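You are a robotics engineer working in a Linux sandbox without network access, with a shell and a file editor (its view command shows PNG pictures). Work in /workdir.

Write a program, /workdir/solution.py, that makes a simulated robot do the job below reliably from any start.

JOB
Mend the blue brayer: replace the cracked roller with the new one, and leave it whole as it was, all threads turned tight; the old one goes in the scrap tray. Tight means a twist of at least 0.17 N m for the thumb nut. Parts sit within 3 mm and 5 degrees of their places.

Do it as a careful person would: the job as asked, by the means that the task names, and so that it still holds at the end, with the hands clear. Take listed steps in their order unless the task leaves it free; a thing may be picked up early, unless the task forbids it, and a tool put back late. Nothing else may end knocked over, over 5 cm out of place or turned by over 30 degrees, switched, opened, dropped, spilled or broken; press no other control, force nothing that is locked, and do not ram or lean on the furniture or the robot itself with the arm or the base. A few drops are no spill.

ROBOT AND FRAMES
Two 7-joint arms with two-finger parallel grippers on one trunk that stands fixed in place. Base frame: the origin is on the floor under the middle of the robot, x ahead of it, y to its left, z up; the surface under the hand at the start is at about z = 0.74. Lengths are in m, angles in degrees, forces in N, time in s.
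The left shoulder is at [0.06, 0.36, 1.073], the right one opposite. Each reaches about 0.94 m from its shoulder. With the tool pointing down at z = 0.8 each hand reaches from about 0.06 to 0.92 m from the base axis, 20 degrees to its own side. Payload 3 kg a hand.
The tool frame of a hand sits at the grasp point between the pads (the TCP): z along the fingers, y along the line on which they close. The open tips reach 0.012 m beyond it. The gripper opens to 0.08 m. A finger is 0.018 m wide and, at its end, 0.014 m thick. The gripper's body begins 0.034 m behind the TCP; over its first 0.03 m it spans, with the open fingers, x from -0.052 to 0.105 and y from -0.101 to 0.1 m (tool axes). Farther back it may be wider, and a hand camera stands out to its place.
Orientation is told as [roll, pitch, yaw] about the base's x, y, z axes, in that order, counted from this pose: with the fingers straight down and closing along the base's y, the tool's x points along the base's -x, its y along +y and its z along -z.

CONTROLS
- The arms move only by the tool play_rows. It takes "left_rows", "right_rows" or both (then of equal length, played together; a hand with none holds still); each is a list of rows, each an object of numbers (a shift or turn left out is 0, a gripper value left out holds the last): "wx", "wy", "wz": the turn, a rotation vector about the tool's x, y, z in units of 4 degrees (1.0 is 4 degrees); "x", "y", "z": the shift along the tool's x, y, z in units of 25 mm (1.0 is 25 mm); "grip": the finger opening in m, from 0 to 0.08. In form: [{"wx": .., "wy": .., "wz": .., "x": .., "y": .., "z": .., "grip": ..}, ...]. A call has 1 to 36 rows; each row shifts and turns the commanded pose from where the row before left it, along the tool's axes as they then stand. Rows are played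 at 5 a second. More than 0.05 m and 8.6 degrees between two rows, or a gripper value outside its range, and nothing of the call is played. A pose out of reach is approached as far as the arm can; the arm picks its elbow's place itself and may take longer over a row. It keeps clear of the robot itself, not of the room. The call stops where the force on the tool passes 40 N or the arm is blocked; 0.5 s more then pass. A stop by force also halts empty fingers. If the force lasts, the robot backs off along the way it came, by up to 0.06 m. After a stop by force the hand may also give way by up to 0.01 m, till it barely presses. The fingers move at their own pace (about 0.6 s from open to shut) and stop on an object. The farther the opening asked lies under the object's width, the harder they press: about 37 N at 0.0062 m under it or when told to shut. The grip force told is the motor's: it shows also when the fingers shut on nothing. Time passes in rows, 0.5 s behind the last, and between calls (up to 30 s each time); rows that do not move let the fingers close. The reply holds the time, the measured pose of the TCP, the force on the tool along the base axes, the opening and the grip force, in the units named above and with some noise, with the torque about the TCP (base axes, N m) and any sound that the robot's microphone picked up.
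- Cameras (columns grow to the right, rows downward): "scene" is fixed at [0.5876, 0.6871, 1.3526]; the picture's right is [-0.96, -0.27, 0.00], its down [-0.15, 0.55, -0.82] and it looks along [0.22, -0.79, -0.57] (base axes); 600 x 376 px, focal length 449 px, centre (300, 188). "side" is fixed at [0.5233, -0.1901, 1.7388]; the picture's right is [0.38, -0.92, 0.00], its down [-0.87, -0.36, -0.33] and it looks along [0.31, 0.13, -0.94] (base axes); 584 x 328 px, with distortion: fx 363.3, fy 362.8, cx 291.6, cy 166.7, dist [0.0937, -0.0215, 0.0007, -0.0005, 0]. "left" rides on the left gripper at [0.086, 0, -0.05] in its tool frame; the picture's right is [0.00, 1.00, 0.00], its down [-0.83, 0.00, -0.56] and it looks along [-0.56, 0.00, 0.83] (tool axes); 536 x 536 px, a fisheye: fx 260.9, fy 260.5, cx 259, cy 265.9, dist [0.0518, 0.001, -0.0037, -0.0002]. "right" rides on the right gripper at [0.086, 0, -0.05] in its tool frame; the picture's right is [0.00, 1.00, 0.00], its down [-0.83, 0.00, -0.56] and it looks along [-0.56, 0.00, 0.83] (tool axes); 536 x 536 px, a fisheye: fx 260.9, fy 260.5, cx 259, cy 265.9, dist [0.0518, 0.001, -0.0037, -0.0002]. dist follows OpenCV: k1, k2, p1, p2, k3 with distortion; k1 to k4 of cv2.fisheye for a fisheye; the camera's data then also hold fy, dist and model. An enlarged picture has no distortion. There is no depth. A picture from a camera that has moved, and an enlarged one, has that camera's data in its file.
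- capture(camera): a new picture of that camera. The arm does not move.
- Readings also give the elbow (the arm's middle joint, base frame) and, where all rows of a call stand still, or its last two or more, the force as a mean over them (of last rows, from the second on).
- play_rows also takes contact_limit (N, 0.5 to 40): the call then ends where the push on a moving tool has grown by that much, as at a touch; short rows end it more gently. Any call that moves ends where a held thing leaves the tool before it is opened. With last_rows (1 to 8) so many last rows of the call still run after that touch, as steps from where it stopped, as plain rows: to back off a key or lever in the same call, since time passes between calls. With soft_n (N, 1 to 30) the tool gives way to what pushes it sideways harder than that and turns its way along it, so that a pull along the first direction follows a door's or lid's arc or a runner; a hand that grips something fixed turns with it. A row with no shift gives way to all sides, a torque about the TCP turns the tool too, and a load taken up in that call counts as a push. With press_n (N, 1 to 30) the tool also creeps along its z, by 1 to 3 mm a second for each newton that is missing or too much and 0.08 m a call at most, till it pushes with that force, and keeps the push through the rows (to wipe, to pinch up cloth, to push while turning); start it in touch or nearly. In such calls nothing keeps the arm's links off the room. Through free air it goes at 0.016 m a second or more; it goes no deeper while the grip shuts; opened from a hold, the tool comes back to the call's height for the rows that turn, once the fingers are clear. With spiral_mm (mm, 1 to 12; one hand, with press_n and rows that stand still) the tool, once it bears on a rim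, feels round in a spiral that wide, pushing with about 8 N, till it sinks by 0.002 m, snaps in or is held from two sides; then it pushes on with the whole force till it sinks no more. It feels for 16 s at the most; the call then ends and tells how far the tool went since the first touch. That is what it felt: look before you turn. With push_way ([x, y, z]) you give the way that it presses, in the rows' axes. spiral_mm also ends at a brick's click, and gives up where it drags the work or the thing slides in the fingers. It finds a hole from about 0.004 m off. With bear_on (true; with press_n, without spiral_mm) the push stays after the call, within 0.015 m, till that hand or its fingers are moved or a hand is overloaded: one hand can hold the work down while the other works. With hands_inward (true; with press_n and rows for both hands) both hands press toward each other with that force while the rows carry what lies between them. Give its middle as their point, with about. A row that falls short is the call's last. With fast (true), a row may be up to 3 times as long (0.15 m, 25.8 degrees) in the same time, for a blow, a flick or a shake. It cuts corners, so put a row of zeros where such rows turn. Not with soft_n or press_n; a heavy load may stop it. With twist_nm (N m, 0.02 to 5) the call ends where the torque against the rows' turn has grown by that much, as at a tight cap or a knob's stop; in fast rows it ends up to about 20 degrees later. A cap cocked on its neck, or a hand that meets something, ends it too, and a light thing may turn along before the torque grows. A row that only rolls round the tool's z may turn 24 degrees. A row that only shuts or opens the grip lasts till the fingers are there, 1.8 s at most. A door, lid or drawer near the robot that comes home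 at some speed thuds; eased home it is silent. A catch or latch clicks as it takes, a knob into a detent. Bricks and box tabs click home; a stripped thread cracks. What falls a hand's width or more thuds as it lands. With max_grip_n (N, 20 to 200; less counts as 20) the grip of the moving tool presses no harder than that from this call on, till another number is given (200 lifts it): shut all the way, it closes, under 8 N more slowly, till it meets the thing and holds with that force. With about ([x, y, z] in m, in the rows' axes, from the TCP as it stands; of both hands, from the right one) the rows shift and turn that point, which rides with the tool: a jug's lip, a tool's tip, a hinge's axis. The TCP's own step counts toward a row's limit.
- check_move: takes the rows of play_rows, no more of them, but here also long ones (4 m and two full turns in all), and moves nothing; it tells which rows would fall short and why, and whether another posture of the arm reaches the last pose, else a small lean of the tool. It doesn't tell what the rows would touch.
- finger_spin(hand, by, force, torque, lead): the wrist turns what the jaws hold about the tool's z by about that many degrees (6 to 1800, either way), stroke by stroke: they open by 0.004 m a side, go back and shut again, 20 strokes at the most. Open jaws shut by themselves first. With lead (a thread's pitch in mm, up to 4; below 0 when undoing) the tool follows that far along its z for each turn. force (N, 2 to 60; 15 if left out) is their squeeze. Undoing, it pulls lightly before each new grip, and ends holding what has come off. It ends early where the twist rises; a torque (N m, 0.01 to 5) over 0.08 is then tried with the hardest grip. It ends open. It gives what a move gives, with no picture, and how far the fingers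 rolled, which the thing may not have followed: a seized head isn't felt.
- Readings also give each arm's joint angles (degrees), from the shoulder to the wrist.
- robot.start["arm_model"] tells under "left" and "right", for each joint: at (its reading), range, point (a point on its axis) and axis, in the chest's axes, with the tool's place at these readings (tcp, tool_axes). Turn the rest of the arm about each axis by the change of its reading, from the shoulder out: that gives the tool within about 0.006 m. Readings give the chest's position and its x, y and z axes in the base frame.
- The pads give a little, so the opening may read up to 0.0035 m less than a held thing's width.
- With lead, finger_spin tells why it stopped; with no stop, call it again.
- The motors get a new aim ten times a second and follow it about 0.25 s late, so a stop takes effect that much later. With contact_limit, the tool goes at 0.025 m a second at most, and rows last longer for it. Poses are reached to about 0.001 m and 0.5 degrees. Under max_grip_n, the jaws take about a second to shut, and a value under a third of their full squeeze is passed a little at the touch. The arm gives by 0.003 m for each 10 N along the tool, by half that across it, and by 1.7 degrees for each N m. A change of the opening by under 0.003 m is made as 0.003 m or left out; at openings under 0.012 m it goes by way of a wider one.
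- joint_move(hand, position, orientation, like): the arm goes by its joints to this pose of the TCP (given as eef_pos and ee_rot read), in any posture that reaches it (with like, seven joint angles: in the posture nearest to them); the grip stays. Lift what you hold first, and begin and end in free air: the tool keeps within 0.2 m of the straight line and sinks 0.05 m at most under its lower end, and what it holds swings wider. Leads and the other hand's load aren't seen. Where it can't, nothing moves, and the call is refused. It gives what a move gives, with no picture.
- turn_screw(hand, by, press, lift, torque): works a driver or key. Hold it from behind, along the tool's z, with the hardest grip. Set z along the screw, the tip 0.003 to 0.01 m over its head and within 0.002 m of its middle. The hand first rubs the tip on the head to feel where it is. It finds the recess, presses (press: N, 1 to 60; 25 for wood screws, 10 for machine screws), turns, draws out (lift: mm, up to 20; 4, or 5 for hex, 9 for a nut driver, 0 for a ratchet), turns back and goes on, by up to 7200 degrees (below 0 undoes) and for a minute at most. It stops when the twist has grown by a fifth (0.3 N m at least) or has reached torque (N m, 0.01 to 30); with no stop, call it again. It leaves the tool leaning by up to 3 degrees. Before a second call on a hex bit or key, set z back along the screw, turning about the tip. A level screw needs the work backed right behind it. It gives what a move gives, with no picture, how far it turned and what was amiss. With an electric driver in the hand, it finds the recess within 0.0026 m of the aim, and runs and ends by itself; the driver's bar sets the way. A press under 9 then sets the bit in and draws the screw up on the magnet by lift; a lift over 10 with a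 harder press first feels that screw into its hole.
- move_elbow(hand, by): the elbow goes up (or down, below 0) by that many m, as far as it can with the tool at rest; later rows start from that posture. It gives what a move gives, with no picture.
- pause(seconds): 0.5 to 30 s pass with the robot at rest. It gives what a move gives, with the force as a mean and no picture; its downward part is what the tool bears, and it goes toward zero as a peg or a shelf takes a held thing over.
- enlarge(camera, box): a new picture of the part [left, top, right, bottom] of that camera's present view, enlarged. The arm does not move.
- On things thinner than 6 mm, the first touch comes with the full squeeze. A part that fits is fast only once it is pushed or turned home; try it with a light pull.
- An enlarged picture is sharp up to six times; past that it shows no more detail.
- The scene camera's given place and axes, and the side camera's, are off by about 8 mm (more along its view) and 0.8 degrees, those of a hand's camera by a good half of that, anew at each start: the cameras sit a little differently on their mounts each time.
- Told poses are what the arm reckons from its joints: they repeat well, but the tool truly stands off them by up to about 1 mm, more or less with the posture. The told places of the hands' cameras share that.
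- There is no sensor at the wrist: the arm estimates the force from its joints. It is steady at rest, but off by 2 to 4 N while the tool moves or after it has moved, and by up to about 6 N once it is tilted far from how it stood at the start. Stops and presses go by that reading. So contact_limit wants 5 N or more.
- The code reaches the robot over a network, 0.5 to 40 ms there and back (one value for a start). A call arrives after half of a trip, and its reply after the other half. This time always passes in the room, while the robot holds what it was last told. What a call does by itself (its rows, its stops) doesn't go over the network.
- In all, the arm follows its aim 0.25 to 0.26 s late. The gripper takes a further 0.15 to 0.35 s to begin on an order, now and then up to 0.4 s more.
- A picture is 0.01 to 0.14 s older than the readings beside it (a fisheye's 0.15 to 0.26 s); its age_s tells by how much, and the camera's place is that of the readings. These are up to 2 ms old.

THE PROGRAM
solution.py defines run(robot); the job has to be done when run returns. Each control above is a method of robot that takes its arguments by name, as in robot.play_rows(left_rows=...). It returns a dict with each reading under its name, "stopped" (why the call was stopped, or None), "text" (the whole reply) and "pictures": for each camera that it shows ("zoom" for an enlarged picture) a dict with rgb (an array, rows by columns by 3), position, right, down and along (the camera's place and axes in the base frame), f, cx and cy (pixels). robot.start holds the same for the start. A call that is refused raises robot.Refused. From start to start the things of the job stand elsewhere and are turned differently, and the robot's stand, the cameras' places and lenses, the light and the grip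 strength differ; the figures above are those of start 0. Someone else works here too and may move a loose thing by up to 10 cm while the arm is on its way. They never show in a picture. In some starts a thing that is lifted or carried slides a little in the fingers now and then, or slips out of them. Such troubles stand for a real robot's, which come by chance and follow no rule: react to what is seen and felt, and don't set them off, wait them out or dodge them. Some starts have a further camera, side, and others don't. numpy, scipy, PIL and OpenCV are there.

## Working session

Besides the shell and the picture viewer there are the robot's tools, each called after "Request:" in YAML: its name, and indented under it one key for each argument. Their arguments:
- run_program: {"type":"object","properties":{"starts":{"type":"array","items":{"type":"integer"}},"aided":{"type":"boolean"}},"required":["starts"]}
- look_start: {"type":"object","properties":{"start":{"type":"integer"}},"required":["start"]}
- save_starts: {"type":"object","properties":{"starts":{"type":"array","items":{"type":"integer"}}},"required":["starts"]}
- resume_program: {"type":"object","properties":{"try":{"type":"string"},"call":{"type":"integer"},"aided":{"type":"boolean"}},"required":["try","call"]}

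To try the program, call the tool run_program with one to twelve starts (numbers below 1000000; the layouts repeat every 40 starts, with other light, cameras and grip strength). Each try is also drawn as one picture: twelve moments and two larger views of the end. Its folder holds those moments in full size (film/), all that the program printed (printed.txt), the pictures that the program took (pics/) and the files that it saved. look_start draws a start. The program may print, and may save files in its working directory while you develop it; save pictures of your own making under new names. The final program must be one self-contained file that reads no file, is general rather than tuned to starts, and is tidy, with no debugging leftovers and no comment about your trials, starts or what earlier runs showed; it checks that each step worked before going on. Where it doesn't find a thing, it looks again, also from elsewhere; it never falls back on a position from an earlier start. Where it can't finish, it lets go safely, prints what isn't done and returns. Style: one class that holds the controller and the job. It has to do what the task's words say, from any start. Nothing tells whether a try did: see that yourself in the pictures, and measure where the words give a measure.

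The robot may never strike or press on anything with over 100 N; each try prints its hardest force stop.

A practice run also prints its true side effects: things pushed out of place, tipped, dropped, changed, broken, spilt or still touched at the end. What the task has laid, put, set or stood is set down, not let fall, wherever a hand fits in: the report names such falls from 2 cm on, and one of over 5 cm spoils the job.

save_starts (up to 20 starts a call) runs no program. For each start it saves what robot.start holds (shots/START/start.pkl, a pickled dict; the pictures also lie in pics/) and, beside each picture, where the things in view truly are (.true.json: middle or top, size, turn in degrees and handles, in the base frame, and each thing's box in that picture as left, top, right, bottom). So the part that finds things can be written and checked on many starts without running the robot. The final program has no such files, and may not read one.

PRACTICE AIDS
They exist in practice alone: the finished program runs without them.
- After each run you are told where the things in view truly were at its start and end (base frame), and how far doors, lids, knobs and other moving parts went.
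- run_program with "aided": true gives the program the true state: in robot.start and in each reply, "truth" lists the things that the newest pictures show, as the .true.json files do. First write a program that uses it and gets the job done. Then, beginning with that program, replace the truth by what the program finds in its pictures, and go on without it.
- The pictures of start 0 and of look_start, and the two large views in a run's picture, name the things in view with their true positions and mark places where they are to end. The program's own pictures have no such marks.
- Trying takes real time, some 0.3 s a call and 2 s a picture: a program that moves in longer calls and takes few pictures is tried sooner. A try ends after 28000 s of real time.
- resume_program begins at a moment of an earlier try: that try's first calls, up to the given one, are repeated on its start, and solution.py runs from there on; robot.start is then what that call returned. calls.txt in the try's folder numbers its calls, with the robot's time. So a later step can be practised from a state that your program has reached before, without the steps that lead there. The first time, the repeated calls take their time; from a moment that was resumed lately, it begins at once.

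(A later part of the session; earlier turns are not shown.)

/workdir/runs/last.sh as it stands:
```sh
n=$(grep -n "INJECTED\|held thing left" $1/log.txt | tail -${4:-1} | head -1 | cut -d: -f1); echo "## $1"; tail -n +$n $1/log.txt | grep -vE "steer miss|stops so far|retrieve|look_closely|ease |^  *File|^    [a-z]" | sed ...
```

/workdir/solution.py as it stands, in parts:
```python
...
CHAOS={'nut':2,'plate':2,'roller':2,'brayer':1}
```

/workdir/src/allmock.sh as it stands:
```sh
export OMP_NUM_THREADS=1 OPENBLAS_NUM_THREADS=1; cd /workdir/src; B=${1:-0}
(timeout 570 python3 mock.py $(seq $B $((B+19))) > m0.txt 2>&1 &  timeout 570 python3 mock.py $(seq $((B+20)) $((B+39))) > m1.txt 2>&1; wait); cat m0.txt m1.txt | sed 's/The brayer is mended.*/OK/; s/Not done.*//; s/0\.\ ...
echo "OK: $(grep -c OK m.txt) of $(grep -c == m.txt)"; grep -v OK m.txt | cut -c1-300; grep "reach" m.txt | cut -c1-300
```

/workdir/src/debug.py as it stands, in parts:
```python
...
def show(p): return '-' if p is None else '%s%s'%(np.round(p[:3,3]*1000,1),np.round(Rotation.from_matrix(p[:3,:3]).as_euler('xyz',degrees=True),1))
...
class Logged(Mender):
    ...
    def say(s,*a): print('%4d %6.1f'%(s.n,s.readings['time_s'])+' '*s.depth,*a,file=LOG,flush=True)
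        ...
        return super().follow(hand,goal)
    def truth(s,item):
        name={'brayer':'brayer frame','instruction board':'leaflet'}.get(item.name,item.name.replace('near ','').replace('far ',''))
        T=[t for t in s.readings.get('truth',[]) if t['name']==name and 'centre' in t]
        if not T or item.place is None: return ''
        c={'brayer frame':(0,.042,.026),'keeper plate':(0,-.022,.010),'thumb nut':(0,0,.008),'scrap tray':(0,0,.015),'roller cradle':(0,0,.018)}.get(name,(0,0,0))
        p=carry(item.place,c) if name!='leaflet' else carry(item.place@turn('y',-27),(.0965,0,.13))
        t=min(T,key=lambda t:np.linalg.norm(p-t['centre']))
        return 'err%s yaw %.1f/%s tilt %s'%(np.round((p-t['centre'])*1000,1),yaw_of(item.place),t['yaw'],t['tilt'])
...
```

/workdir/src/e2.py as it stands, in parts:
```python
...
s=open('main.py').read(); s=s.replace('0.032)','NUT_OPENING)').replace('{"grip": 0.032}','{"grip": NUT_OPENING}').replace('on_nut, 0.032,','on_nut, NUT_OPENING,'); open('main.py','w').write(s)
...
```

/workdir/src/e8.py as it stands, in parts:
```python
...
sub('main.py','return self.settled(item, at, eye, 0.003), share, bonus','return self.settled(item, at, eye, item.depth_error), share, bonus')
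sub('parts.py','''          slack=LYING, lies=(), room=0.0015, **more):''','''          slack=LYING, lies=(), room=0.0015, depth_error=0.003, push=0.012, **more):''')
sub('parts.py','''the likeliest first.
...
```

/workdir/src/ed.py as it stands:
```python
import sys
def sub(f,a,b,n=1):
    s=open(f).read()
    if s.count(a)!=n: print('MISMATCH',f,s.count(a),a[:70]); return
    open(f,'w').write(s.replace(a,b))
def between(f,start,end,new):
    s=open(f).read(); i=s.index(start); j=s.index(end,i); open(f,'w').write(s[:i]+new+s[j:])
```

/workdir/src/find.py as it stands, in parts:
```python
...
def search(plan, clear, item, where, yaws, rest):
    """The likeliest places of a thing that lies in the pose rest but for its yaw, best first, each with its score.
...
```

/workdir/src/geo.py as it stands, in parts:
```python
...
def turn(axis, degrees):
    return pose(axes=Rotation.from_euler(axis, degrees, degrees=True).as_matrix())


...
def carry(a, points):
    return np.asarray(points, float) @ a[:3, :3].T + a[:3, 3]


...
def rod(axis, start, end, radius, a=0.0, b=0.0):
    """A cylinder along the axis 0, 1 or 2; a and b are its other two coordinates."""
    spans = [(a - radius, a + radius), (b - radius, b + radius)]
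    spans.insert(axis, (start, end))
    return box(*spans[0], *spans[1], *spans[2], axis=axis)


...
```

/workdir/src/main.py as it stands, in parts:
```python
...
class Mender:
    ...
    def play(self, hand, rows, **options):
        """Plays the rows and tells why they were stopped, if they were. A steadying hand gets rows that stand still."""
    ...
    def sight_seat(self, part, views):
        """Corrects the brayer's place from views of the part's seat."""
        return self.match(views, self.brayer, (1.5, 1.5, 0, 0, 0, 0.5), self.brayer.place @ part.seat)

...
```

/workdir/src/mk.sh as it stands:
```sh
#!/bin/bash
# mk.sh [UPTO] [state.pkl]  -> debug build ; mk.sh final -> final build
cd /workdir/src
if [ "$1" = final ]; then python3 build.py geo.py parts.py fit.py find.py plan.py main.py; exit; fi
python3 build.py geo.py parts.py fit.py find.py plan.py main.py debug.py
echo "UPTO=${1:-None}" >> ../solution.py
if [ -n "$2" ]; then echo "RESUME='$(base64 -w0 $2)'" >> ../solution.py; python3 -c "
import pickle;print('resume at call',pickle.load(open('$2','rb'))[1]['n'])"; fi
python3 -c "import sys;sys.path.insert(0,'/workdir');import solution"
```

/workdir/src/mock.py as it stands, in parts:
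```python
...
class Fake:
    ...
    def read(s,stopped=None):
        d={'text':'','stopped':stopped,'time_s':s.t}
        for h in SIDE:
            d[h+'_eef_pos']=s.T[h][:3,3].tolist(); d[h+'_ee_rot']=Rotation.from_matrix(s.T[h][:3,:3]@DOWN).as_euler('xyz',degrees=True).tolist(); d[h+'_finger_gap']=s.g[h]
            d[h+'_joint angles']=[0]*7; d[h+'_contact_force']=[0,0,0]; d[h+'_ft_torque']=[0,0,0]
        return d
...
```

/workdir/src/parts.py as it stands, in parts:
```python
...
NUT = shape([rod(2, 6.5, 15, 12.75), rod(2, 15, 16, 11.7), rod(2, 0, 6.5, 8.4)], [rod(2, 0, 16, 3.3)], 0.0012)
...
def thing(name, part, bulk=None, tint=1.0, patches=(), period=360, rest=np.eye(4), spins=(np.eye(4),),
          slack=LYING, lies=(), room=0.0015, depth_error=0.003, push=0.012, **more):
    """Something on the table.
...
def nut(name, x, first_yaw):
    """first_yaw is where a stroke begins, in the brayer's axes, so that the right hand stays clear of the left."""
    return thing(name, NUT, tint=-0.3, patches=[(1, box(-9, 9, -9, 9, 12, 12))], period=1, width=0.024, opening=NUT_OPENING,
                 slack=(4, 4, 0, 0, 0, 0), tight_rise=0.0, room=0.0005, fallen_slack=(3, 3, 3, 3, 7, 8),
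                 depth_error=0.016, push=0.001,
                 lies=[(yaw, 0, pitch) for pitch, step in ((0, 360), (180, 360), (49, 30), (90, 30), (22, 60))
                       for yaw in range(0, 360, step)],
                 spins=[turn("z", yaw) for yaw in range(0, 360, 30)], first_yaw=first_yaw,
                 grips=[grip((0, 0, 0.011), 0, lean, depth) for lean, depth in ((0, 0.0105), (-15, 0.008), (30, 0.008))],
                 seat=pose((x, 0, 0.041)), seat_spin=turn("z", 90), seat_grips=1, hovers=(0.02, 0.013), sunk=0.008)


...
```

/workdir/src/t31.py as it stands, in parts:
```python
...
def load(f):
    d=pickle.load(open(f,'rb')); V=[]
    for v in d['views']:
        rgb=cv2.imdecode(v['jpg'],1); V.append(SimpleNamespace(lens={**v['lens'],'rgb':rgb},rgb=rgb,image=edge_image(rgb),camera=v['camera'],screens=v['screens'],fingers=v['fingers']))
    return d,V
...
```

```bash
cd /workdir/src; cat > e9.py <<'EOF'
from ed import *
sub('parts.py','''    """first_yaw is where a stroke begins, in the brayer's axes, so that the right hand stays clear of the left."""
    return thing(name, NUT, tint=-0.3,''','''    """first_yaw is where a stroke begins, in the brayer's axes, so that the right hand stays clear of the left."""
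    collar = [rod(2, 0, 6.5, 2.2, *carry(turn("z", yaw), (6.2, 0, 0))[:2]) for yaw in range(0, 360, 60)]    # open for a stud
    return thing(name, NUT, NUT.solids[:2] + collar,
                 tint=-0.3,''')
sub('debug.py','''    def truth(s,item):''','''    def sight_seat(s,part,views):
        out=super().sight_seat(part,views)
        if CHAOS and s.load and s.drops.get('seat'+s.load.name,0)<CHAOS.get('seat',0) and s.rng.random()<.4:
            s.drops['seat'+s.load.name]=1+s.drops.get('seat'+s.load.name,0)
            s.play('right',[{'grip':s.load.width+.008},{}]); s.say('INJECTED slip over seat',show(s.load.place)); s.play('right',[{'z':-1.2}]); s.play('right',[{'grip':0}])
        return out
    def truth(s,item):''')
EOF
python3 e9.py; sed -n 95,140p debug.py; sed -n 1,60p mock.py
```

```text
    def steer(s,hand,goal):
        n=s.n; super().steer(hand,goal); st=offset(goal,s.tool(hand))
        if np.linalg.norm(st[:3])>.0006: s.say('steer miss',s.n-n,np.r_[st[:3]*1000,np.degrees(st[3:])])
    def state(s):
        return dict(n=s.n,places=[i.place for i in s.things],mounted=[i.mounted for i in s.things],extra=[{k:v for k,v in vars(i).items() if k in('tight_rise',)} for i in s.things],
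            lens={h:{**l,'rgb':np.zeros((l['rgb'].shape[0],1,0))} for h,l in s.lens.items()},readings={k:v for k,v in s.readings.items() if k not in('pictures','arm_model','truth')},
            **{k:getattr(s,k) for k in('eye','correction','table','steadied','home','bench')})
    def restore(s,d):
        for i,m,e in zip(s.things,d['mounted'],d['extra']): i.mounted=m; vars(i).update(e)
        s.brayer.place=d['places'][s.things.index(s.brayer) if 0 else 2]; s.mount(s.old,s.old.mounted)
        for i,p in zip(s.things,d['places']): i.place=p
        for k in('n','lens','eye','correction','table','steadied','home','bench'): setattr(s,k,d[k])
        s.readings={**d['readings'],**s.readings}
    def run(s):
        steps=[s.look_round,s.steady_brayer]
        for p in s.nuts: steps.append(lambda p=p:(s.unscrew(p),s.set_aside(p,seat_ways(p))))
        steps+=[lambda:(s.steady_brayer(),s.set_aside(s.keeper,seat_ways(s.keeper)),s.release_brayer()),s.scrap_old_roller,s.steady_brayer]
        for p in (s.new,s.keeper,*s.nuts): steps.append(lambda p=p:s.bring(p))
        steps+=[s.release_brayer,s.put_brayer_back]
        first=0; s.drops={}; s.rng=np.random.default_rng(int(s.readings['pictures']['left']['rgb'].sum()) if 'left' in s.readings.get('pictures',{}) else SEED)
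        if RESUME: first,d=pickle.loads(base64.b64decode(RESUME)); s.restore(d)
        try:
            for i in range(first,UPTO or len(steps)):
                pickle.dump((i,s.state()),open('state%02d.pkl'%i,'wb')); s.say('=========== STEP',i,'cpu %.0f'%time.process_time(),s.readings['left_joint angles'],s.readings['right_joint angles']); steps[i]()
                for name,count in STRESS.get(i,()): s.stress({'nut':s.nuts[0],'keeper':s.keeper,'new':s.new}[name],count)
            pickle.dump((i+1,s.state()),open('state%02d.pkl'%(i+1),'wb')); s.say('ALL DONE'); print('done')
        except Exception: s.say('FAILED'); traceback.print_exc(file=LOG); print('FAILED step',i,'call',s.n,traceback.format_exc().strip().split('\n')[-1])
        s.depth=0
        if not UPTO: s.withdraw()
def brief(a):
    if isinstance(a,np.ndarray) and a.shape==(4,4): return show(a)
    if isinstance(a,Way): return 'Way(%s,%s)'%(a.hand,show(a.tool) if a.tool is not None else '')
    if isinstance(a,(list,tuple)): return '[%s]'%','.join(map(brief,a[:2]))
    if isinstance(a,(float,np.floating)): return '%.4f'%a
    return getattr(a,'name',None) or ('' if isinstance(a,(dict,SimpleNamespace)) else str(a))
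def traced(name,enter):
    def f(s,*a,**k):
        if enter: s.say(name,*map(brief,a))
        s.depth+=1
        try: out=getattr(Mender,name)(s,*a,**k)
        finally: s.depth-=1
        if not enter: s.say(name,*map(brief,a[:2]),'->',brief(out),'gaps',s.gap('left'),s.gap('right'),'F',s.readings['right_contact_force'])
        elif out is not None: s.say(name,'->',brief(out))
        return out
    setattr(Logged,name,f)
for name in 'take lay scrap set_aside bring insert unscrew screw_down find retrieve shift_roller roll drag look_closely reach_nut tip_up make_room'.split(): traced(name,True)
import sys,time,traceback,pickle
from main import *
import data
from dbg import show
class Refused(Exception): pass
class Fake:
    Refused=Refused
    def __init__(s,st):
        s.T={h:pose(st[h+'_eef_pos'],DOWN) for h in SIDE}; s.g={h:.08 for h in SIDE}; s.t=0; s.calls=0; s.m=None; s.worst={}
        s.start=s.read()
    def read(s,stopped=None):
        d={'text':'','stopped':stopped,'time_s':s.t}
        for h in SIDE:
            d[h+'_eef_pos']=s.T[h][:3,3].tolist(); d[h+'_ee_rot']=Rotation.from_matrix(s.T[h][:3,:3]@DOWN).as_euler('xyz',degrees=True).tolist(); d[h+'_finger_gap']=s.g[h]
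            d[h+'_joint angles']=[0]*7; d[h+'_contact_force']=[0,0,0]; d[h+'_ft_torque']=[0,0,0]
        return d
    def pause(s,seconds): s.t+=seconds; s.calls+=1; return s.read()
    def play_rows(s,left_rows=None,right_rows=None,**o):
        s.calls+=1; stopped=None; m=s.m
        if left_rows and right_rows: assert len(left_rows)==len(right_rows)
        s.t+=.5+.2*len(left_rows or right_rows)
        for h,rows in (('left',left_rows),('right',right_rows)):
            if rows is not None: assert 1<=len(rows)<=36
            for r in rows or []:
                st=np.array([r.get(k,0) for k in ('x','y','z','wx','wy','wz')])*([.025]*3+[math.radians(4)]*3)
                only=not np.any(st[:5])
                assert np.linalg.norm(st[:3])<=.05 and math.degrees(np.linalg.norm(st[3:]))<=(24.001 if only else 8.6),r
                s.T[h]=nudge(s.T[h],st)
                if not reaches(h,s.T[h],-.008) and np.any(st): s.worst['reach '+m.stage+h]=np.round(s.T[h][:3,3],3)
                if 'grip' in r:
                    s.t+=.6
                    if r['grip']==0 and not getattr(m,'rolling',0):
                        cands=[(np.linalg.norm(s.T[h][:3,3]-carry(m.truth(i),p)),w,i) for i,p,w in [(m.brayer,HOLD[:3,3],.0278),(m.brayer,(0,-.004,.055),.0253),(m.brayer,(0,.045,.027),.0273)]+[(i,(0,0,0) if i.part is ROLLER else (0,0,.02),i.width) for i in m.parts]+[(m.new,(x,0,0),.0068) for x in (-.07,.07) if s.g[h]==AXLE_OPENING]]
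                        d,w,i=min(cands,key=lambda c:c[0]-(.01 if c[1]>.02 and c[1]<.028 else 0)); s.g[h]=w if d<.05 else 0; s.on=i
                    else: s.g[h]=r['grip']
                if h=='right' and only and st[5] and s.g[h]==.024 and s.on in m.nuts:
                    k=s.on.name; m.rise[k]=min(m.rise[k]-math.degrees(st[5])/360e3,.0063)
                    if m.rise[k]<0: m.rise[k]=0; stopped='torque'; break
            if 'spiral_mm' in o and h=='right': s.T[h]=raised(s.T[h],m.seat_of(m.load)[2,3]+(.006 if m.load.part is NUT else 0)-m.load.place[2,3])
        return s.read(stopped)
class Mock(Mender):
    def __init__(s,robot,T):
        super().__init__(robot); robot.m=s; s.stage=''; s.events=[]
        s.T={'brayer':T['brayer'],'new roller':T['new'],'scrap tray':T['tray'],'roller cradle':T.get('cradle'),'instruction board':T['board']@turn('y',27) if 'board' in T else None}
        s.rise={n.name:0 for n in s.nuts}; s.table={'front':T['tray'][0,3]-.19,'right':T['tray'][1,3]-.80}
    def truth(s,i):
        if i is s.load: return i.place
        if i.mounted: return s.T['brayer']@i.seat
        return s.T.get(i.name)
    def mount(s,p,m):
        super().mount(p,m)
        if not m: s.T[p.name]=p.place
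    def back_out(s,hand,opening):
        if s.load: s.T[s.load.name]=flat(*s.load.place[:2,3],yaw_of(s.load.place),s.load.place[2,3]+.0015 if s.load.part is ROLLER else TABLE); s.events.append('%s:%s(%.2f,%.2f,%d)'%(hand[0],s.load.name[:3],*s.load.place[:2,3],yaw_of(s.load.place))) if s.stage!='close_brayer' or np.linalg.norm(s.load.place[:2,3]-s.brayer.place[:2,3])>.05 else 0
        super().back_out(hand,opening)
    def roll(s,item,hand,tool,shift): s.events.append('ROLL%s'%np.round(shift,3)); super().roll(item,hand,tool,shift); s.T[item.name]=item.place
    def drag(s,item,hand,tool,shift): s.events.append('DRAG%s'%np.round(shift,3)); super().drag(item,hand,tool,shift); s.T[item.name]=item.place
    def set_jaws(s,hand,opening): s.rolling=opening==0; super().set_jaws(hand,opening); s.rolling=False
    def confirm(s,hand,item):
        return super().confirm(hand,item)
```

```bash
cd /workdir/src; sed -i "s/super().__init__(robot); robot.m=s; s.stage=''; s.events=\[\]/super().__init__(robot); robot.m=s; s.stage=''; s.events=[]; s.eye={h:pose((.086,0,-.05)) for h in SIDE}/" mock.py; cp m.txt m_old.txt; sed -i 's/timeout 570/timeout 1500/g' allmock.sh; time bash allmock.sh; diff m.txt m_old.txt | grep -c '^<'
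```

```text
OK: 40 of 40
40
real	6m59.304s
user	13m23.952s
sys	0m0.278s
```

```bash
cd /workdir/src; grep -c "open for a stud" parts.py; grep -c "INJECTED slip over seat" debug.py; for f in geo parts fit find plan main; do cp $f.py old/${f}_036.py; done; ./mk.sh None; echo "CHAOS={'nut':1,'plate':1,'roller':2,'brayer':1,'seat':1}" >> ../solution.py; tail -3 ../solution.py
```

```text
1
1
    LOG=open('log.txt','w'); Logged(robot).run(); LOG.close()
UPTO=None
CHAOS={'nut':1,'plate':1,'roller':2,'brayer':1,'seat':1}
```

Request:
run_program:
  starts: [363,370,376,389,361,364,366,367,374,383,386,394]
  aided: true

```text
start 363: the program ran to its end; ended at 1183 s after 709 calls; force stops 1, the hardest at 52 N; side effects: none; picture: runs/036_start363/film.png
truly, at the start (base frame, m): brayer frame middle [0.79, -0.031, 0.766], turned -54.0 degrees; new roller middle [0.812, -0.368, 0.768], turned 105.0 degrees; keeper plate middle [0.738, -0.069, 0.786], turned -54.0 degrees; thumb nut middle [0.727, -0.015, 0.789], turned -54.0 degrees; thumb nut middle [0.785, -0.096, 0.789], turned -54.0 degrees; cracked roller middle [0.722, -0.08, 0.77], turned -54.0 degrees; scrap top [0.81, 0.2, 0.744], turned -87.0 degrees; scrap tray middle [0.81, 0.2, 0.755], turned -87.0 degrees; roller cradle middle [0.816, -0.386, 0.758], turned 1.0 degrees
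truly, at the end (base frame, m): brayer frame middle [0.702, 0.006, 0.766], turned 5.0 degrees; new roller middle [0.71, -0.078, 0.77], turned -175.0 degrees; keeper plate middle [0.709, -0.059, 0.786], turned 5.0 degrees; thumb nut middle [0.708, 0.209, 0.753], turned -123.0 degrees; thumb nut middle [0.694, -0.31, 0.748], turned -77.0 degrees; cracked roller middle [0.81, 0.2, 0.766], turned 3.0 degrees; scrap top [0.81, 0.2, 0.744], turned -87.0 degrees; roller cradle middle [0.819, -0.383, 0.758], turned 1.0 degrees; scrap tray middle [0.81, 0.2, 0.755], turned -87.0 degrees
FAILED step 9 call 708 RuntimeError: the near thumb nut would not be set aside

start 370: the program ran to its end; ended at 1589 s after 914 calls; force stops 0; side effects: none; picture: runs/036_start370/film.png
truly, at the start (base frame, m): brayer frame middle [0.662, -0.063, 0.766], turned 48.0 degrees; new roller middle [0.71, -0.279, 0.762], turned 15.0 degrees; keeper plate middle [0.71, -0.106, 0.786], turned 48.0 degrees; thumb nut middle [0.66, -0.128, 0.789], turned 48.0 degrees; thumb nut middle [0.727, -0.054, 0.789], turned 48.0 degrees; cracked roller middle [0.725, -0.119, 0.77], turned 48.0 degrees; scrap top [0.71, 0.15, 0.744], turned -87.0 degrees; scrap tray middle [0.71, 0.15, 0.755], turned -87.0 degrees; roller cradle middle [0.71, -0.39, 0.758], turned 0.0 degrees
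truly, at the end (base frame, m): brayer frame middle [0.661, -0.063, 0.766], turned 48.0 degrees; new roller middle [0.725, -0.119, 0.77], turned 48.0 degrees; keeper plate middle [0.709, -0.105, 0.786], turned 48.0 degrees; thumb nut middle [0.659, -0.129, 0.789], turned -38.0 degrees; thumb nut middle [0.726, -0.054, 0.791], turned -176.0 degrees; cracked roller middle [0.71, 0.149, 0.766], turned 3.0 degrees; scrap top [0.71, 0.15, 0.744], turned -87.0 degrees; roller cradle middle [0.71, -0.39, 0.758], turned 0.0 degrees; scrap tray middle [0.71, 0.15, 0.755], turned -87.0 degrees
done

start 376: the program ran to its end; ended at 1196 s after 712 calls; force stops 1, the hardest at 44 N; side effects: none; picture: runs/036_start376/film.png
truly, at the start (base frame, m): brayer frame middle [0.791, 0.068, 0.766], turned -64.0 degrees; new roller middle [0.763, -0.114, 0.77], turned -1.0 degrees; keeper plate middle [0.732, 0.04, 0.786], turned -64.0 degrees; thumb nut middle [0.731, 0.095, 0.789], turned -64.0 degrees; thumb nut middle [0.774, 0.005, 0.789], turned -64.0 degrees; cracked roller middle [0.715, 0.032, 0.77], turned -64.0 degrees; scrap top [0.76, 0.3, 0.744], turned -87.0 degrees; roller cradle middle [0.762, -0.154, 0.758], turned -1.0 degrees; scrap tray middle [0.76, 0.3, 0.755], turned -87.0 degrees
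truly, at the end (base frame, m): brayer frame middle [0.654, 0.107, 0.766], turned 5.0 degrees; new roller middle [0.66, 0.023, 0.77], turned 5.0 degrees; keeper plate middle [0.659, 0.043, 0.786], turned 5.0 degrees; thumb nut middle [0.621, 0.042, 0.791], turned 60.0 degrees; thumb nut middle [0.625, -0.187, 0.748], turned -49.0 degrees; cracked roller middle [0.76, 0.301, 0.766], turned 3.0 degrees; scrap top [0.76, 0.3, 0.744], turned -87.0 degrees; scrap tray middle [0.76, 0.3, 0.755], turned -87.0 degrees; roller cradle middle [0.762, -0.153, 0.758], turned -1.0 degrees
FAILED step 9 call 711 RuntimeError: the near thumb nut is nowhere to be seen

start 389: the program ran to its end; ended at 1818 s after 1078 calls; force stops 1, the hardest at 45 N; side effects: none; picture: runs/036_start389/film.png
truly, at the start (base frame, m): brayer frame middle [0.691, 0.023, 0.766], turned 1.0 degrees; new roller middle [0.825, 0.087, 0.762], turned -96.0 degrees; keeper plate middle [0.692, -0.042, 0.786], turned 1.0 degrees; thumb nut middle [0.642, -0.02, 0.789], turned 1.0 degrees; thumb nut middle [0.742, -0.018, 0.789], turned 1.0 degrees; cracked roller middle [0.693, -0.061, 0.77], turned 1.0 degrees; scrap top [0.76, 0.25, 0.744], turned -87.0 degrees; scrap tray middle [0.76, 0.25, 0.755], turned -87.0 degrees; roller cradle middle [0.76, -0.29, 0.758], turned 0.0 degrees
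truly, at the end (base frame, m): brayer frame middle [0.691, 0.021, 0.766], turned 1.0 degrees; new roller middle [0.694, -0.062, 0.77], turned -179.0 degrees; keeper plate middle [0.694, -0.043, 0.786], turned 2.0 degrees; thumb nut middle [0.642, -0.022, 0.789], turned 38.0 degrees; thumb nut middle [0.742, -0.019, 0.789], turned 66.0 degrees; cracked roller middle [0.761, 0.25, 0.766], turned -177.0 degrees; scrap top [0.76, 0.25, 0.744], turned -87.0 degrees; roller cradle middle [0.76, -0.29, 0.758], turned 0.0 degrees; scrap tray middle [0.76, 0.25, 0.755], turned -87.0 degrees
done

start 361: the program ran to its end; ended at 1143 s after 656 calls; force stops 0; side effects: none; picture: runs/036_start361/film.png
truly, at the start (base frame, m): brayer frame middle [0.679, 0.139, 0.766], turned -30.0 degrees; new roller middle [0.695, -0.121, 0.77], turned 14.0 degrees; keeper plate middle [0.647, 0.083, 0.786], turned -30.0 degrees; thumb nut middle [0.615, 0.127, 0.789], turned -30.0 degrees; thumb nut middle [0.701, 0.078, 0.789], turned -30.0 degrees; cracked roller middle [0.637, 0.066, 0.77], turned -30.0 degrees; scrap top [0.71, 0.35, 0.744], turned -87.0 degrees; roller cradle middle [0.705, -0.16, 0.758], turned 14.0 degrees; scrap tray middle [0.71, 0.35, 0.755], turned -87.0 degrees
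truly, at the end (base frame, m): brayer frame middle [0.621, 0.134, 0.766], turned 11.0 degrees; new roller middle [0.638, 0.051, 0.77], turned 11.0 degrees; keeper plate middle [0.634, 0.072, 0.786], turned 11.0 degrees; thumb nut middle [0.596, 0.066, 0.79], turned 21.0 degrees; thumb nut middle [0.577, -0.156, 0.748], turned -50.0 degrees; cracked roller middle [0.71, 0.351, 0.766], turned 3.0 degrees; scrap top [0.71, 0.35, 0.744], turned -87.0 degrees; scrap tray middle [0.71, 0.35, 0.755], turned -87.0 degrees; roller cradle middle [0.705, -0.16, 0.758], turned 14.0 degrees
FAILED step 9 call 655 RuntimeError: the near thumb nut is nowhere to be seen

start 364: the program ran to its end; ended at 1578 s after 921 calls; force stops 1, the hardest at 42 N; side effects: none; picture: runs/036_start364/film.png
truly, at the start (base frame, m): brayer frame middle [0.703, -0.113, 0.766], turned 4.0 degrees; new roller middle [0.751, -0.282, 0.762], turned -21.0 degrees; keeper plate middle [0.708, -0.178, 0.786], turned 4.0 degrees; thumb nut middle [0.656, -0.159, 0.789], turned 4.0 degrees; thumb nut middle [0.756, -0.152, 0.789], turned 4.0 degrees; cracked roller middle [0.709, -0.197, 0.77], turned 4.0 degrees; scrap top [0.71, 0.15, 0.744], turned -87.0 degrees; roller cradle middle [0.718, -0.388, 0.758], turned 16.0 degrees
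truly, at the end (base frame, m): brayer frame middle [0.703, -0.114, 0.766], turned 4.0 degrees; new roller middle [0.71, -0.197, 0.77], turned 4.0 degrees; keeper plate middle [0.708, -0.177, 0.786], turned 4.0 degrees; thumb nut middle [0.656, -0.159, 0.789], turned -99.0 degrees; thumb nut middle [0.756, -0.152, 0.789], turned 148.0 degrees; cracked roller middle [0.711, 0.151, 0.766], turned -177.0 degrees; scrap top [0.71, 0.15, 0.744], turned -87.0 degrees; roller cradle middle [0.718, -0.388, 0.758], turned 16.0 degrees; scrap tray middle [0.71, 0.15, 0.755], turned -87.0 degrees
done

start 366: the program ran to its end; ended at 1526 s after 868 calls; force stops 1, the hardest at 51 N; side effects: none; picture: runs/036_start366/film.png
truly, at the start (base frame, m): brayer frame middle [0.619, -0.106, 0.766], turned 1.0 degrees; new roller middle [0.775, -0.205, 0.762], turned -131.0 degrees; keeper plate middle [0.621, -0.17, 0.786], turned 1.0 degrees; thumb nut middle [0.57, -0.149, 0.789], turned 1.0 degrees; thumb nut middle [0.67, -0.147, 0.789], turned 1.0 degrees; cracked roller middle [0.621, -0.19, 0.77], turned 1.0 degrees; scrap top [0.71, 0.2, 0.744], turned -87.0 degrees; roller cradle middle [0.71, -0.34, 0.758], turned 0.0 degrees; scrap tray middle [0.71, 0.2, 0.755], turned -87.0 degrees
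truly, at the end (base frame, m): brayer frame middle [0.62, -0.106, 0.766], turned 1.0 degrees; new roller middle [0.622, -0.19, 0.77], turned -179.0 degrees; keeper plate middle [0.622, -0.171, 0.786], turned 1.0 degrees; thumb nut middle [0.571, -0.149, 0.789], turned -8.0 degrees; thumb nut middle [0.671, -0.147, 0.789], turned -59.0 degrees; cracked roller middle [0.709, 0.2, 0.766], turned 3.0 degrees; scrap top [0.71, 0.2, 0.744], turned -87.0 degrees; roller cradle middle [0.71, -0.34, 0.758], turned 0.0 degrees; scrap tray middle [0.71, 0.2, 0.755], turned -87.0 degrees
done

start 367: the program ran to its end; ended at 1450 s after 862 calls; force stops 1, the hardest at 44 N; side effects: none; picture: runs/036_start367/film.png
truly, at the start (base frame, m): brayer frame middle [0.771, -0.013, 0.766], turned 9.0 degrees; new roller middle [0.861, -0.261, 0.767], turned 61.0 degrees; keeper plate middle [0.78, -0.076, 0.786], turned 9.0 degrees; thumb nut middle [0.728, -0.062, 0.789], turned 9.0 degrees; thumb nut middle [0.826, -0.046, 0.789], turned 9.0 degrees; cracked roller middle [0.783, -0.096, 0.77], turned 9.0 degrees; scrap top [0.76, 0.25, 0.744], turned -87.0 degrees; scrap tray middle [0.76, 0.25, 0.755], turned -87.0 degrees; roller cradle middle [0.823, -0.32, 0.758], turned -26.0 degrees
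truly, at the end (base frame, m): brayer frame middle [0.771, -0.014, 0.766], turned 9.0 degrees; new roller middle [0.784, -0.096, 0.77], turned 8.0 degrees; keeper plate middle [0.781, -0.077, 0.786], turned 8.0 degrees; thumb nut middle [0.728, -0.063, 0.789], turned -5.0 degrees; thumb nut middle [0.827, -0.048, 0.789], turned 77.0 degrees; cracked roller middle [0.76, 0.252, 0.766], turned 3.0 degrees; scrap top [0.76, 0.25, 0.744], turned -87.0 degrees; roller cradle middle [0.823, -0.32, 0.758], turned -26.0 degrees; scrap tray middle [0.76, 0.25, 0.755], turned -87.0 degrees
done

start 374: the program ran to its end; ended at 1644 s after 978 calls; force stops 2, the hardest at 52 N; side effects: none; picture: runs/036_start374/film.png
truly, at the start (base frame, m): brayer frame middle [0.756, 0.033, 0.766], turned -7.0 degrees; new roller middle [0.566, -0.083, 0.762], turned 90.0 degrees; keeper plate middle [0.748, -0.031, 0.786], turned -7.0 degrees; thumb nut middle [0.701, -0.003, 0.789], turned -7.0 degrees; thumb nut middle [0.801, -0.015, 0.789], turned -7.0 degrees; cracked roller middle [0.746, -0.051, 0.77], turned -7.0 degrees; scrap top [0.71, 0.3, 0.744], turned -87.0 degrees; roller cradle middle [0.71, -0.24, 0.758], turned 0.0 degrees; scrap tray middle [0.71, 0.3, 0.755], turned -87.0 degrees
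truly, at the end (base frame, m): brayer frame middle [0.689, -0.065, 0.766], turned -26.0 degrees; new roller middle [0.653, -0.14, 0.77], turned -27.0 degrees; keeper plate middle [0.662, -0.122, 0.786], turned -26.0 degrees; thumb nut middle [0.626, -0.08, 0.789], turned 100.0 degrees; thumb nut middle [0.715, -0.125, 0.795], turned -45.0 degrees; cracked roller middle [0.71, 0.3, 0.766], turned -177.0 degrees; scrap top [0.71, 0.3, 0.744], turned -87.0 degrees; scrap tray middle [0.71, 0.3, 0.755], turned -87.0 degrees; roller cradle middle [0.71, -0.246, 0.758], turned 1.0 degrees
FAILED step 10 call 973 RuntimeError: the right hand is held up on its way

start 383: the program ran to its end; ended at 1577 s after 917 calls; force stops 0; side effects: none; picture: runs/036_start383/film.png
truly, at the start (base frame, m): brayer frame middle [0.663, -0.109, 0.766], turned -35.0 degrees; new roller middle [0.866, -0.151, 0.762], turned 92.0 degrees; keeper plate middle [0.626, -0.162, 0.786], turned -35.0 degrees; thumb nut middle [0.598, -0.115, 0.789], turned -35.0 degrees; thumb nut middle [0.68, -0.172, 0.789], turned -35.0 degrees; cracked roller middle [0.615, -0.178, 0.77], turned -35.0 degrees; scrap top [0.71, 0.2, 0.744], turned -87.0 degrees; scrap tray middle [0.71, 0.2, 0.755], turned -87.0 degrees; roller cradle middle [0.71, -0.34, 0.758], turned 0.0 degrees
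truly, at the end (base frame, m): brayer frame middle [0.662, -0.109, 0.766], turned -35.0 degrees; new roller middle [0.615, -0.177, 0.77], turned -35.0 degrees; keeper plate middle [0.626, -0.163, 0.786], turned -35.0 degrees; thumb nut middle [0.597, -0.115, 0.789], turned 115.0 degrees; thumb nut middle [0.679, -0.172, 0.789], turned -92.0 degrees; cracked roller middle [0.711, 0.201, 0.766], turned 3.0 degrees; scrap top [0.71, 0.2, 0.744], turned -87.0 degrees; roller cradle middle [0.71, -0.34, 0.758], turned 0.0 degrees; scrap tray middle [0.71, 0.2, 0.755], turned -87.0 degrees
done

start 386: the program ran to its end; ended at 1348 s after 784 calls; force stops 1, the hardest at 52 N; side effects: none; picture: runs/036_start386/film.png
truly, at the start (base frame, m): brayer frame middle [0.719, -0.143, 0.766], turned 19.0 degrees; new roller middle [0.862, -0.207, 0.762], turned -91.0 degrees; keeper plate middle [0.739, -0.204, 0.786], turned 19.0 degrees; thumb nut middle [0.685, -0.199, 0.789], turned 19.0 degrees; thumb nut middle [0.78, -0.167, 0.789], turned 19.0 degrees; cracked roller middle [0.746, -0.223, 0.77], turned 19.0 degrees; scrap top [0.76, 0.15, 0.744], turned -87.0 degrees; roller cradle middle [0.76, -0.39, 0.758], turned 0.0 degrees; scrap tray middle [0.76, 0.15, 0.755], turned -87.0 degrees
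truly, at the end (base frame, m): brayer frame middle [0.718, -0.143, 0.766], turned 19.0 degrees; new roller middle [0.746, -0.222, 0.77], turned 19.0 degrees; keeper plate middle [0.739, -0.204, 0.786], turned 19.0 degrees; thumb nut middle [0.684, -0.199, 0.789], turned 5.0 degrees; thumb nut middle [0.779, -0.166, 0.789], turned -67.0 degrees; cracked roller middle [0.761, 0.15, 0.766], turned -177.0 degrees; scrap top [0.76, 0.15, 0.744], turned -87.0 degrees; roller cradle middle [0.758, -0.394, 0.758], turned -2.0 degrees; scrap tray middle [0.76, 0.15, 0.755], turned -87.0 degrees
done

start 394: the program ran to its end; ended at 1479 s after 884 calls; force stops 1, the hardest at 47 N; side effects: none; picture: runs/036_start394/film.png
truly, at the start (base frame, m): brayer frame middle [0.655, 0.037, 0.766], turned 11.0 degrees; new roller middle [0.638, -0.348, 0.768], turned -109.0 degrees; keeper plate middle [0.668, -0.026, 0.786], turned 11.0 degrees; thumb nut middle [0.614, -0.014, 0.789], turned 11.0 degrees; thumb nut middle [0.712, 0.006, 0.789], turned 11.0 degrees; cracked roller middle [0.671, -0.045, 0.77], turned 11.0 degrees; scrap top [0.71, 0.25, 0.744], turned -87.0 degrees; roller cradle middle [0.63, -0.318, 0.758], turned -14.0 degrees; scrap tray middle [0.71, 0.25, 0.755], turned -87.0 degrees
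truly, at the end (base frame, m): 
FAILED step 9 call 883 RuntimeError: the near thumb nut would not be set aside
```

```bash
cd /workdir/runs; bash last.sh 036_start370 1,75p 170
```

```text
## 036_start370
 751 1289.4 INJECTED slip over seat [658.6 -79.8 794.2][ 0.3 0.3 93.5]
 757 1310.9 ! {'press_n': 5, 'spiral_mm': 3.0} None ['the right tool went since the first touch: [0.0013, -0.0013, 0.0001]'] F [-0.2, -0.5, 5.1] [-2.4, 0.1, -0.6] T [-0.0
 759 1313.8 find far
 764 1325.2 joint_move left [-30.5, 13.7, 19.0, 120.5, -6.3, 46.9, -7.8]
 765 1326.5 -> None [-11.2, 12.8, -0.9, 120.9, 0.0, 46.5, -12.2] [0.6196, 0.4799, 0.95]
 770 1332.6 lie far 1 share 0.72 (([ 728., -138., 751.]), 'tilt 50') err[ 0.2 -0.4 0.4] yaw 11.0/120.0 tilt 49
 770 1332.6 spot right far True [ 722.3 -139.9 746.2][-2.4 49.5 11. ] err[ 0.2 -0.4 0.4] yaw 11.0/120.0 tilt 49 cpu 2.6 []
 770 1332.6 insert -> False
 770 1332.6 choose_bench -> [608.5 -83.2 740. ][-0. 0. 3.5] gaps 0.0504 0.0796 F [-0.7, -0.7, 1.1]
 770 1332.6 set_aside far [Way(right,)]
 770 1332.6 tip_up far
 770 1332.6 take far Way(right,[ 730.5 -137.9 758.9][-180. 0. -160.])
 774 1344.2 lie far 1 share 0.69 (([ 729., -138., 751.]), 'tilt 47') err[0.6 0.2 0.4] yaw 10.9/120.0 tilt 49
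 779 1353.2 close_on right [ 730.4 -137.3 759.1][-179.6 2.9 -160.2] -> True gaps 0.0504 0.0238 F [-1.0, -0.9, 1.1]
 779 1353.2 take -> True
 779 1353.2 lay [ 735. -145. 744.][ 1.7 25.7 113.5]
 782 1358.4 match far 1 True share [0.69] step [-0.6 0.1 0. -0.5 1.8 -0.1] err[-0.1 -0.1 0.8] yaw 113.0/-135.0 tilt 29
 790 1365.9 lie far 1 share 0.70 (([ 735., -144., 748.]), 'tilt 0') err[-0.6 1.4 -0.3] yaw 113.3/-132.0 tilt 0
 790 1365.9 lay -> True
 790 1365.9 tip_up -> True
 790 1365.9 take far Way(right,[ 735.4 -143.6 761.2][-180. -0.2 -156.7])
 793 1375.8 lie far 1 share 0.71 (([ 737., -145., 748.]), 'tilt 0') err[0.8 0.1 0.1] yaw 113.5/-132.0 tilt 0
 798 1385.5 close_on right [ 736.9 -144.9 761.6][-179.8 -0.3 -156.5] -> True gaps 0.0504 0.0239 F [-0.5, -0.4, 1.9]
 798 1385.5 take -> True
 798 1385.5 lay [ 735. -145. 740.][0. 0. 0.]
 801 1388.0 match far 1 True share [0.68] step [ 0.6 0.1 -0.3 0.2 0. -0. ] err[ 1.1 0.3 -0.1] yaw 0.2/-156.0 tilt 0
 809 1395.6 match far 1 True share [0.7] step [ 0.4 0.1 -0. -0. 0. -0. ] err[ 0.4 0.1 -0. ] yaw -0.0/-156.0 tilt 0
 809 1395.6 lay -> True
 813 1403.9 match brayer 1 True share [0.67] step [-0.2 -0.2 0. -0. -0. 1.7] err[ 0.6 -0.5 0. ] yaw 5.2/4.0 tilt 0
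 818 1412.6 close_on left [597.6 36.1 759.5][180. 20. 95.2] -> True gaps 0.0279 0.032 F [0.3, -1.2, -0.3]
 818 1412.6 take far Way(right,[ 735.4 -144.9 761.5][-180. -0. 180.])
 821 1416.7 match far 1 True share [0.7] step [-0.4 0.1 -0. -0. 0. 0. ] err[ 0. 0.2 -0. ] yaw -0.0/-156.0 tilt 0
 826 1423.4 close_on right [ 735. -144.8 761.5][-180. -0. 180.] -> True gaps 0.0277 0.0239 F [-0.3, 0.0, -0.7]
 826 1423.4 take -> True
 826 1423.4 insert
 832 1431.1 match far 1 True share [0.63] step [ 0.8 -0.1 -0.5 -0. -0.1 0. ] err[ 0.3 1.6 -0.6] yaw 95.2/-61.0 tilt 0
 832 1431.1 match brayer 1 True share [0.62] step [-0.1 0.4 -0. -0. 0. -0.8] err[ 1.1 -0.1 0. ] yaw 4.4/4.0 tilt 0
 840 1436.8 match far 1 True share [0.63] step [-0. -0.1 -0. -0.1 0. -0. ] err[ 0. 1.3 -0.5] yaw 94.2/-62.0 tilt 0
 840 1436.8 match brayer 1 True share [0.69] step [-0. 0. -0. -0. 0. -0.4] err[ 1.4 -0. 0. ] yaw 4.0/4.0 tilt 0
 844 1449.0 ! {'press_n': 5, 'spiral_mm': 3.0} stopped in row 2 (right hand): it sank and bears again, or is held from two sides; the commanded pose is now the measured o
 844 1449.0 screw_down far
 848 1453.3 match brayer 1 True share [0.68] step [-2.2 -0.2 -0. -0. 0. -0.4] err[1.5 0.6 0. ] yaw 3.5/4.0 tilt 0
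 848 1453.3 match far 1 True share [0.6, 0.64] step [ 0.7 0.7 0.1 -0. 0. -0. ] err[ 0.2 0.4 -0. ] yaw 93.5/-98.0 tilt 0
 848 1453.3 nut_rise far -> 0.0060 gaps 0.0275 0.0319 F [-1.4, -0.9, 0.6]
 860 1488.7 turn_down far 24 -> False gaps 0.0275 0.0236 F [-5.2, 0.5, 1.9]
 863 1491.7 match brayer 1 True share [0.72] step [ 0.5 -0. 0. 0. -0. -0. ] err[2.1 0.6 0. ] yaw 3.5/4.0 tilt 0
 863 1491.7 match far 1 True share [0.66] step [ 0.2 0.9 -1.4 -0. 0. -0. ] err[ 0.7 -0.2 0.6] yaw 93.5/-106.0 tilt 0
 863 1491.7 nut_rise far -> 0.0046 gaps 0.0275 0.0317 F [-0.4, 0.8, -0.9]
 875 1529.9 turn_down far 24 -> False gaps 0.0275 0.0236 F [-6.2, 1.6, 3.4]
 878 1533.6 match brayer 1 True share [0.69] step [ 1.4 -0.4 -0. 0. 0. 0.4] err[2.2 0.2 0. ] yaw 3.9/5.0 tilt 0
 878 1533.6 match far 1 True share [0.61, 0.59] step [ 0.2 0.8 -2.1 -0. 0. -0. ] err[ 1.1 -1.1 0.5] yaw 93.9/-109.0 tilt 0
 878 1533.6 nut_rise far -> 0.0025 gaps 0.0275 0.0317 F [-1.9, 0.3, 0.4]
 880 1539.6 ! {'twist_nm': 0.25} stopped in row 9 (right hand): the torque grew by the amount asked; the commanded pose is now the measured one ['stopped in row 9 (right 
 882 1545.6 ! {'twist_nm': 0.25} stopped in row 8 (right hand): the torque grew by the amount asked; the commanded pose is now the measured one ['stopped in row 8 (right 
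 882 1545.6 turn_down far 8 -> True gaps 0.0275 0.0236 F [-0.9, 0.4, -0.5]
 885 1548.3 match brayer 1 True share [0.71] step [-0. 0.7 0. 0. -0. -0. ] err[ 2.1 -0.1 0. ] yaw 3.9/5.0 tilt 0
 885 1548.3 match far 1 True share [0.61, 0.66] step [ 0.8 1. -0.6 -0. 0. -0. ] err[ 0.7 0.1 -0.1] yaw 93.9/141.0 tilt 0
 885 1548.3 nut_rise far -> 0.0019 gaps 0.0275 0.0317 F [-0.7, -0.2, -2.4]
 886 1549.9 =========== STEP 11 cpu 199 [-0.9, 46.3, 28.8, 114.5, -8.8, 15.1, -58.8] [5.1, 38.2, 22.1, 101.0, -19.2, 44.6, -57.1]
 889 1555.8 =========== STEP 12 cpu 199 [-5.6, 40.2, 32.5, 118.5, -7.3, 18.2, -60.0] [-14.0, 12.6, 2.0, 121.1, -0.8, 46.1, -11.3]
 889 1555.8 bring brayer
 889 1555.8 take brayer Way(right,[608.2 -87. 796.5][-180. -0. -86.1])
 895 1565.1 match brayer 2 True share [0.63] step [-0.6 -0.6 0. -0. 0. 0.4] err[ 1.2 -0.8 0. ] yaw 4.3/5.0 tilt 0
 900 1572.1 close_on right [607.6 -87.7 796.5][180. -0. -85.7] -> True gaps 0.0504 0.0254 F [0.0, -0.9, 0.8]
 900 1572.1 take -> True
 900 1572.1 lay [693.8 -91.5 740. ][-0. 0. 47.8]
 904 1575.4 match brayer 2 True share [0.69] step [-0.5 -0.4 0.2 1. 0.3 -0.3] err[ 1.5 -0.4 1.5] yaw 47.4/48.0 tilt 0
 913 1583.8 match brayer 2 True share [0.62, 0.61] step [-0.5 0.5 0. -0. 0. 0.1] err[ 0.9 -0.4 0. ] yaw 48.0/48.0 tilt 0
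 913 1583.8 lay -> True
 913 1583.8 ALL DONE
```

```bash
cd /workdir/runs; cat > tight.py <<'EOF'
import glob,re,collections,sys
import numpy as np
rows=collections.Counter(); D=[]; odd=[]; bx=[]
for f in sorted(glob.glob((sys.argv[1] if len(sys.argv)>1 else '0[23]')+'*/log.txt')):
    L=open(f).read().split('\n'); first={}; stops=[]
    for i,l in enumerate(L):
        m=re.search(r'nut_rise (\w+) thumb nut -> ([-\d.]+)',l)
        if m: first.setdefault(m.group(1),float(m.group(2)))
        m=re.search(r"twist_nm': ([\d.]+)\} stopped in row (\d+)",l)
        if m: stops.append(int(m.group(2)))
        m=re.search(r'turn_down (\w+) thumb nut (\d+) -> (\w+)',l)
        if m:
            if m.group(3)=='True':
                n=next((re.search(r'-> ([-\d.]+)',x) for x in L[i:i+8] if 'nut_rise' in x),None)
                e=next((re.search(r'err\[(.*?)\]',x) for x in L[i:i+8] if 'match brayer' in x),None)
                if n and m.group(1) in first:
                    d=1000*(float(n.group(1))-first[m.group(1)]); D.append(d); rows[tuple(stops[-2:])]+=1
                    if e: bx.append([float(a) for a in e.group(1).split()])
                    if d>.8 or max(stops[-1:])>4: odd.append((f[:12],m.group(1),m.group(2),stops,round(1000*first[m.group(1)],1),round(1000*float(n.group(1)),1)))
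            stops=[]
print(len(D),'rise-tight pct',np.percentile(D,[0,5,50,95,100]).round(2)); print(sorted(rows.items())); print('brayer err',np.percentile(bx,[0,5,50,95,100],axis=0).round(1).T.tolist())
for o in odd: print(o)
EOF
python3 tight.py
```

```text
73 rise-tight pct [-5.8  -0.64  0.1   1.6   4.3 ]
[((2, 2), 18), ((2, 3), 6), ((2, 5), 2), ((3, 2), 6), ((3, 3), 13), ((3, 4), 2), ((3, 5), 1), ((3, 9), 1), ((4, 2), 3), ((4, 4), 2), ((5, 2), 1), ((5, 4), 1), ((6, 2), 2), ((6, 3), 2), ((7, 2), 1), ((7, 3), 4), ((9, 2), 2), ((9, 8), 1), ((10, 2), 1), ((10, 3), 1), ((11, 2), 1), ((14, 15), 1), ((15, 15), 1)]
brayer err [[-70.9, -0.5, 0.5, 1.8, 2.3], [-41.4, -1.6, -0.2, 0.9, 1.4], [0.0, -0.0, 0.0, 0.0, 0.4]]
('028_start131', 'near', '8', [2, 5], 0.4, 0.4)
('028_start138', 'far', '8', [15, 15], 0.3, 0.7)
('028_start139', 'far', '24', [3, 5], 0.6, 3.8)
('028_start139', 'far', '8', [14, 15], 0.6, -0.7)
('032_start237', 'near', '8', [8, 11, 2, 5], 0.4, 0.4)
('032_start237', 'far', '24', [3, 3], 0.7, 3.7)
('032_start237', 'far', '8', [3, 9], 0.7, 2.9)
('034_start300', 'far', '24', [3, 2], 0.5, 4.8)
('036_start370', 'far', '8', [9, 8], 0.7, 1.9)
```

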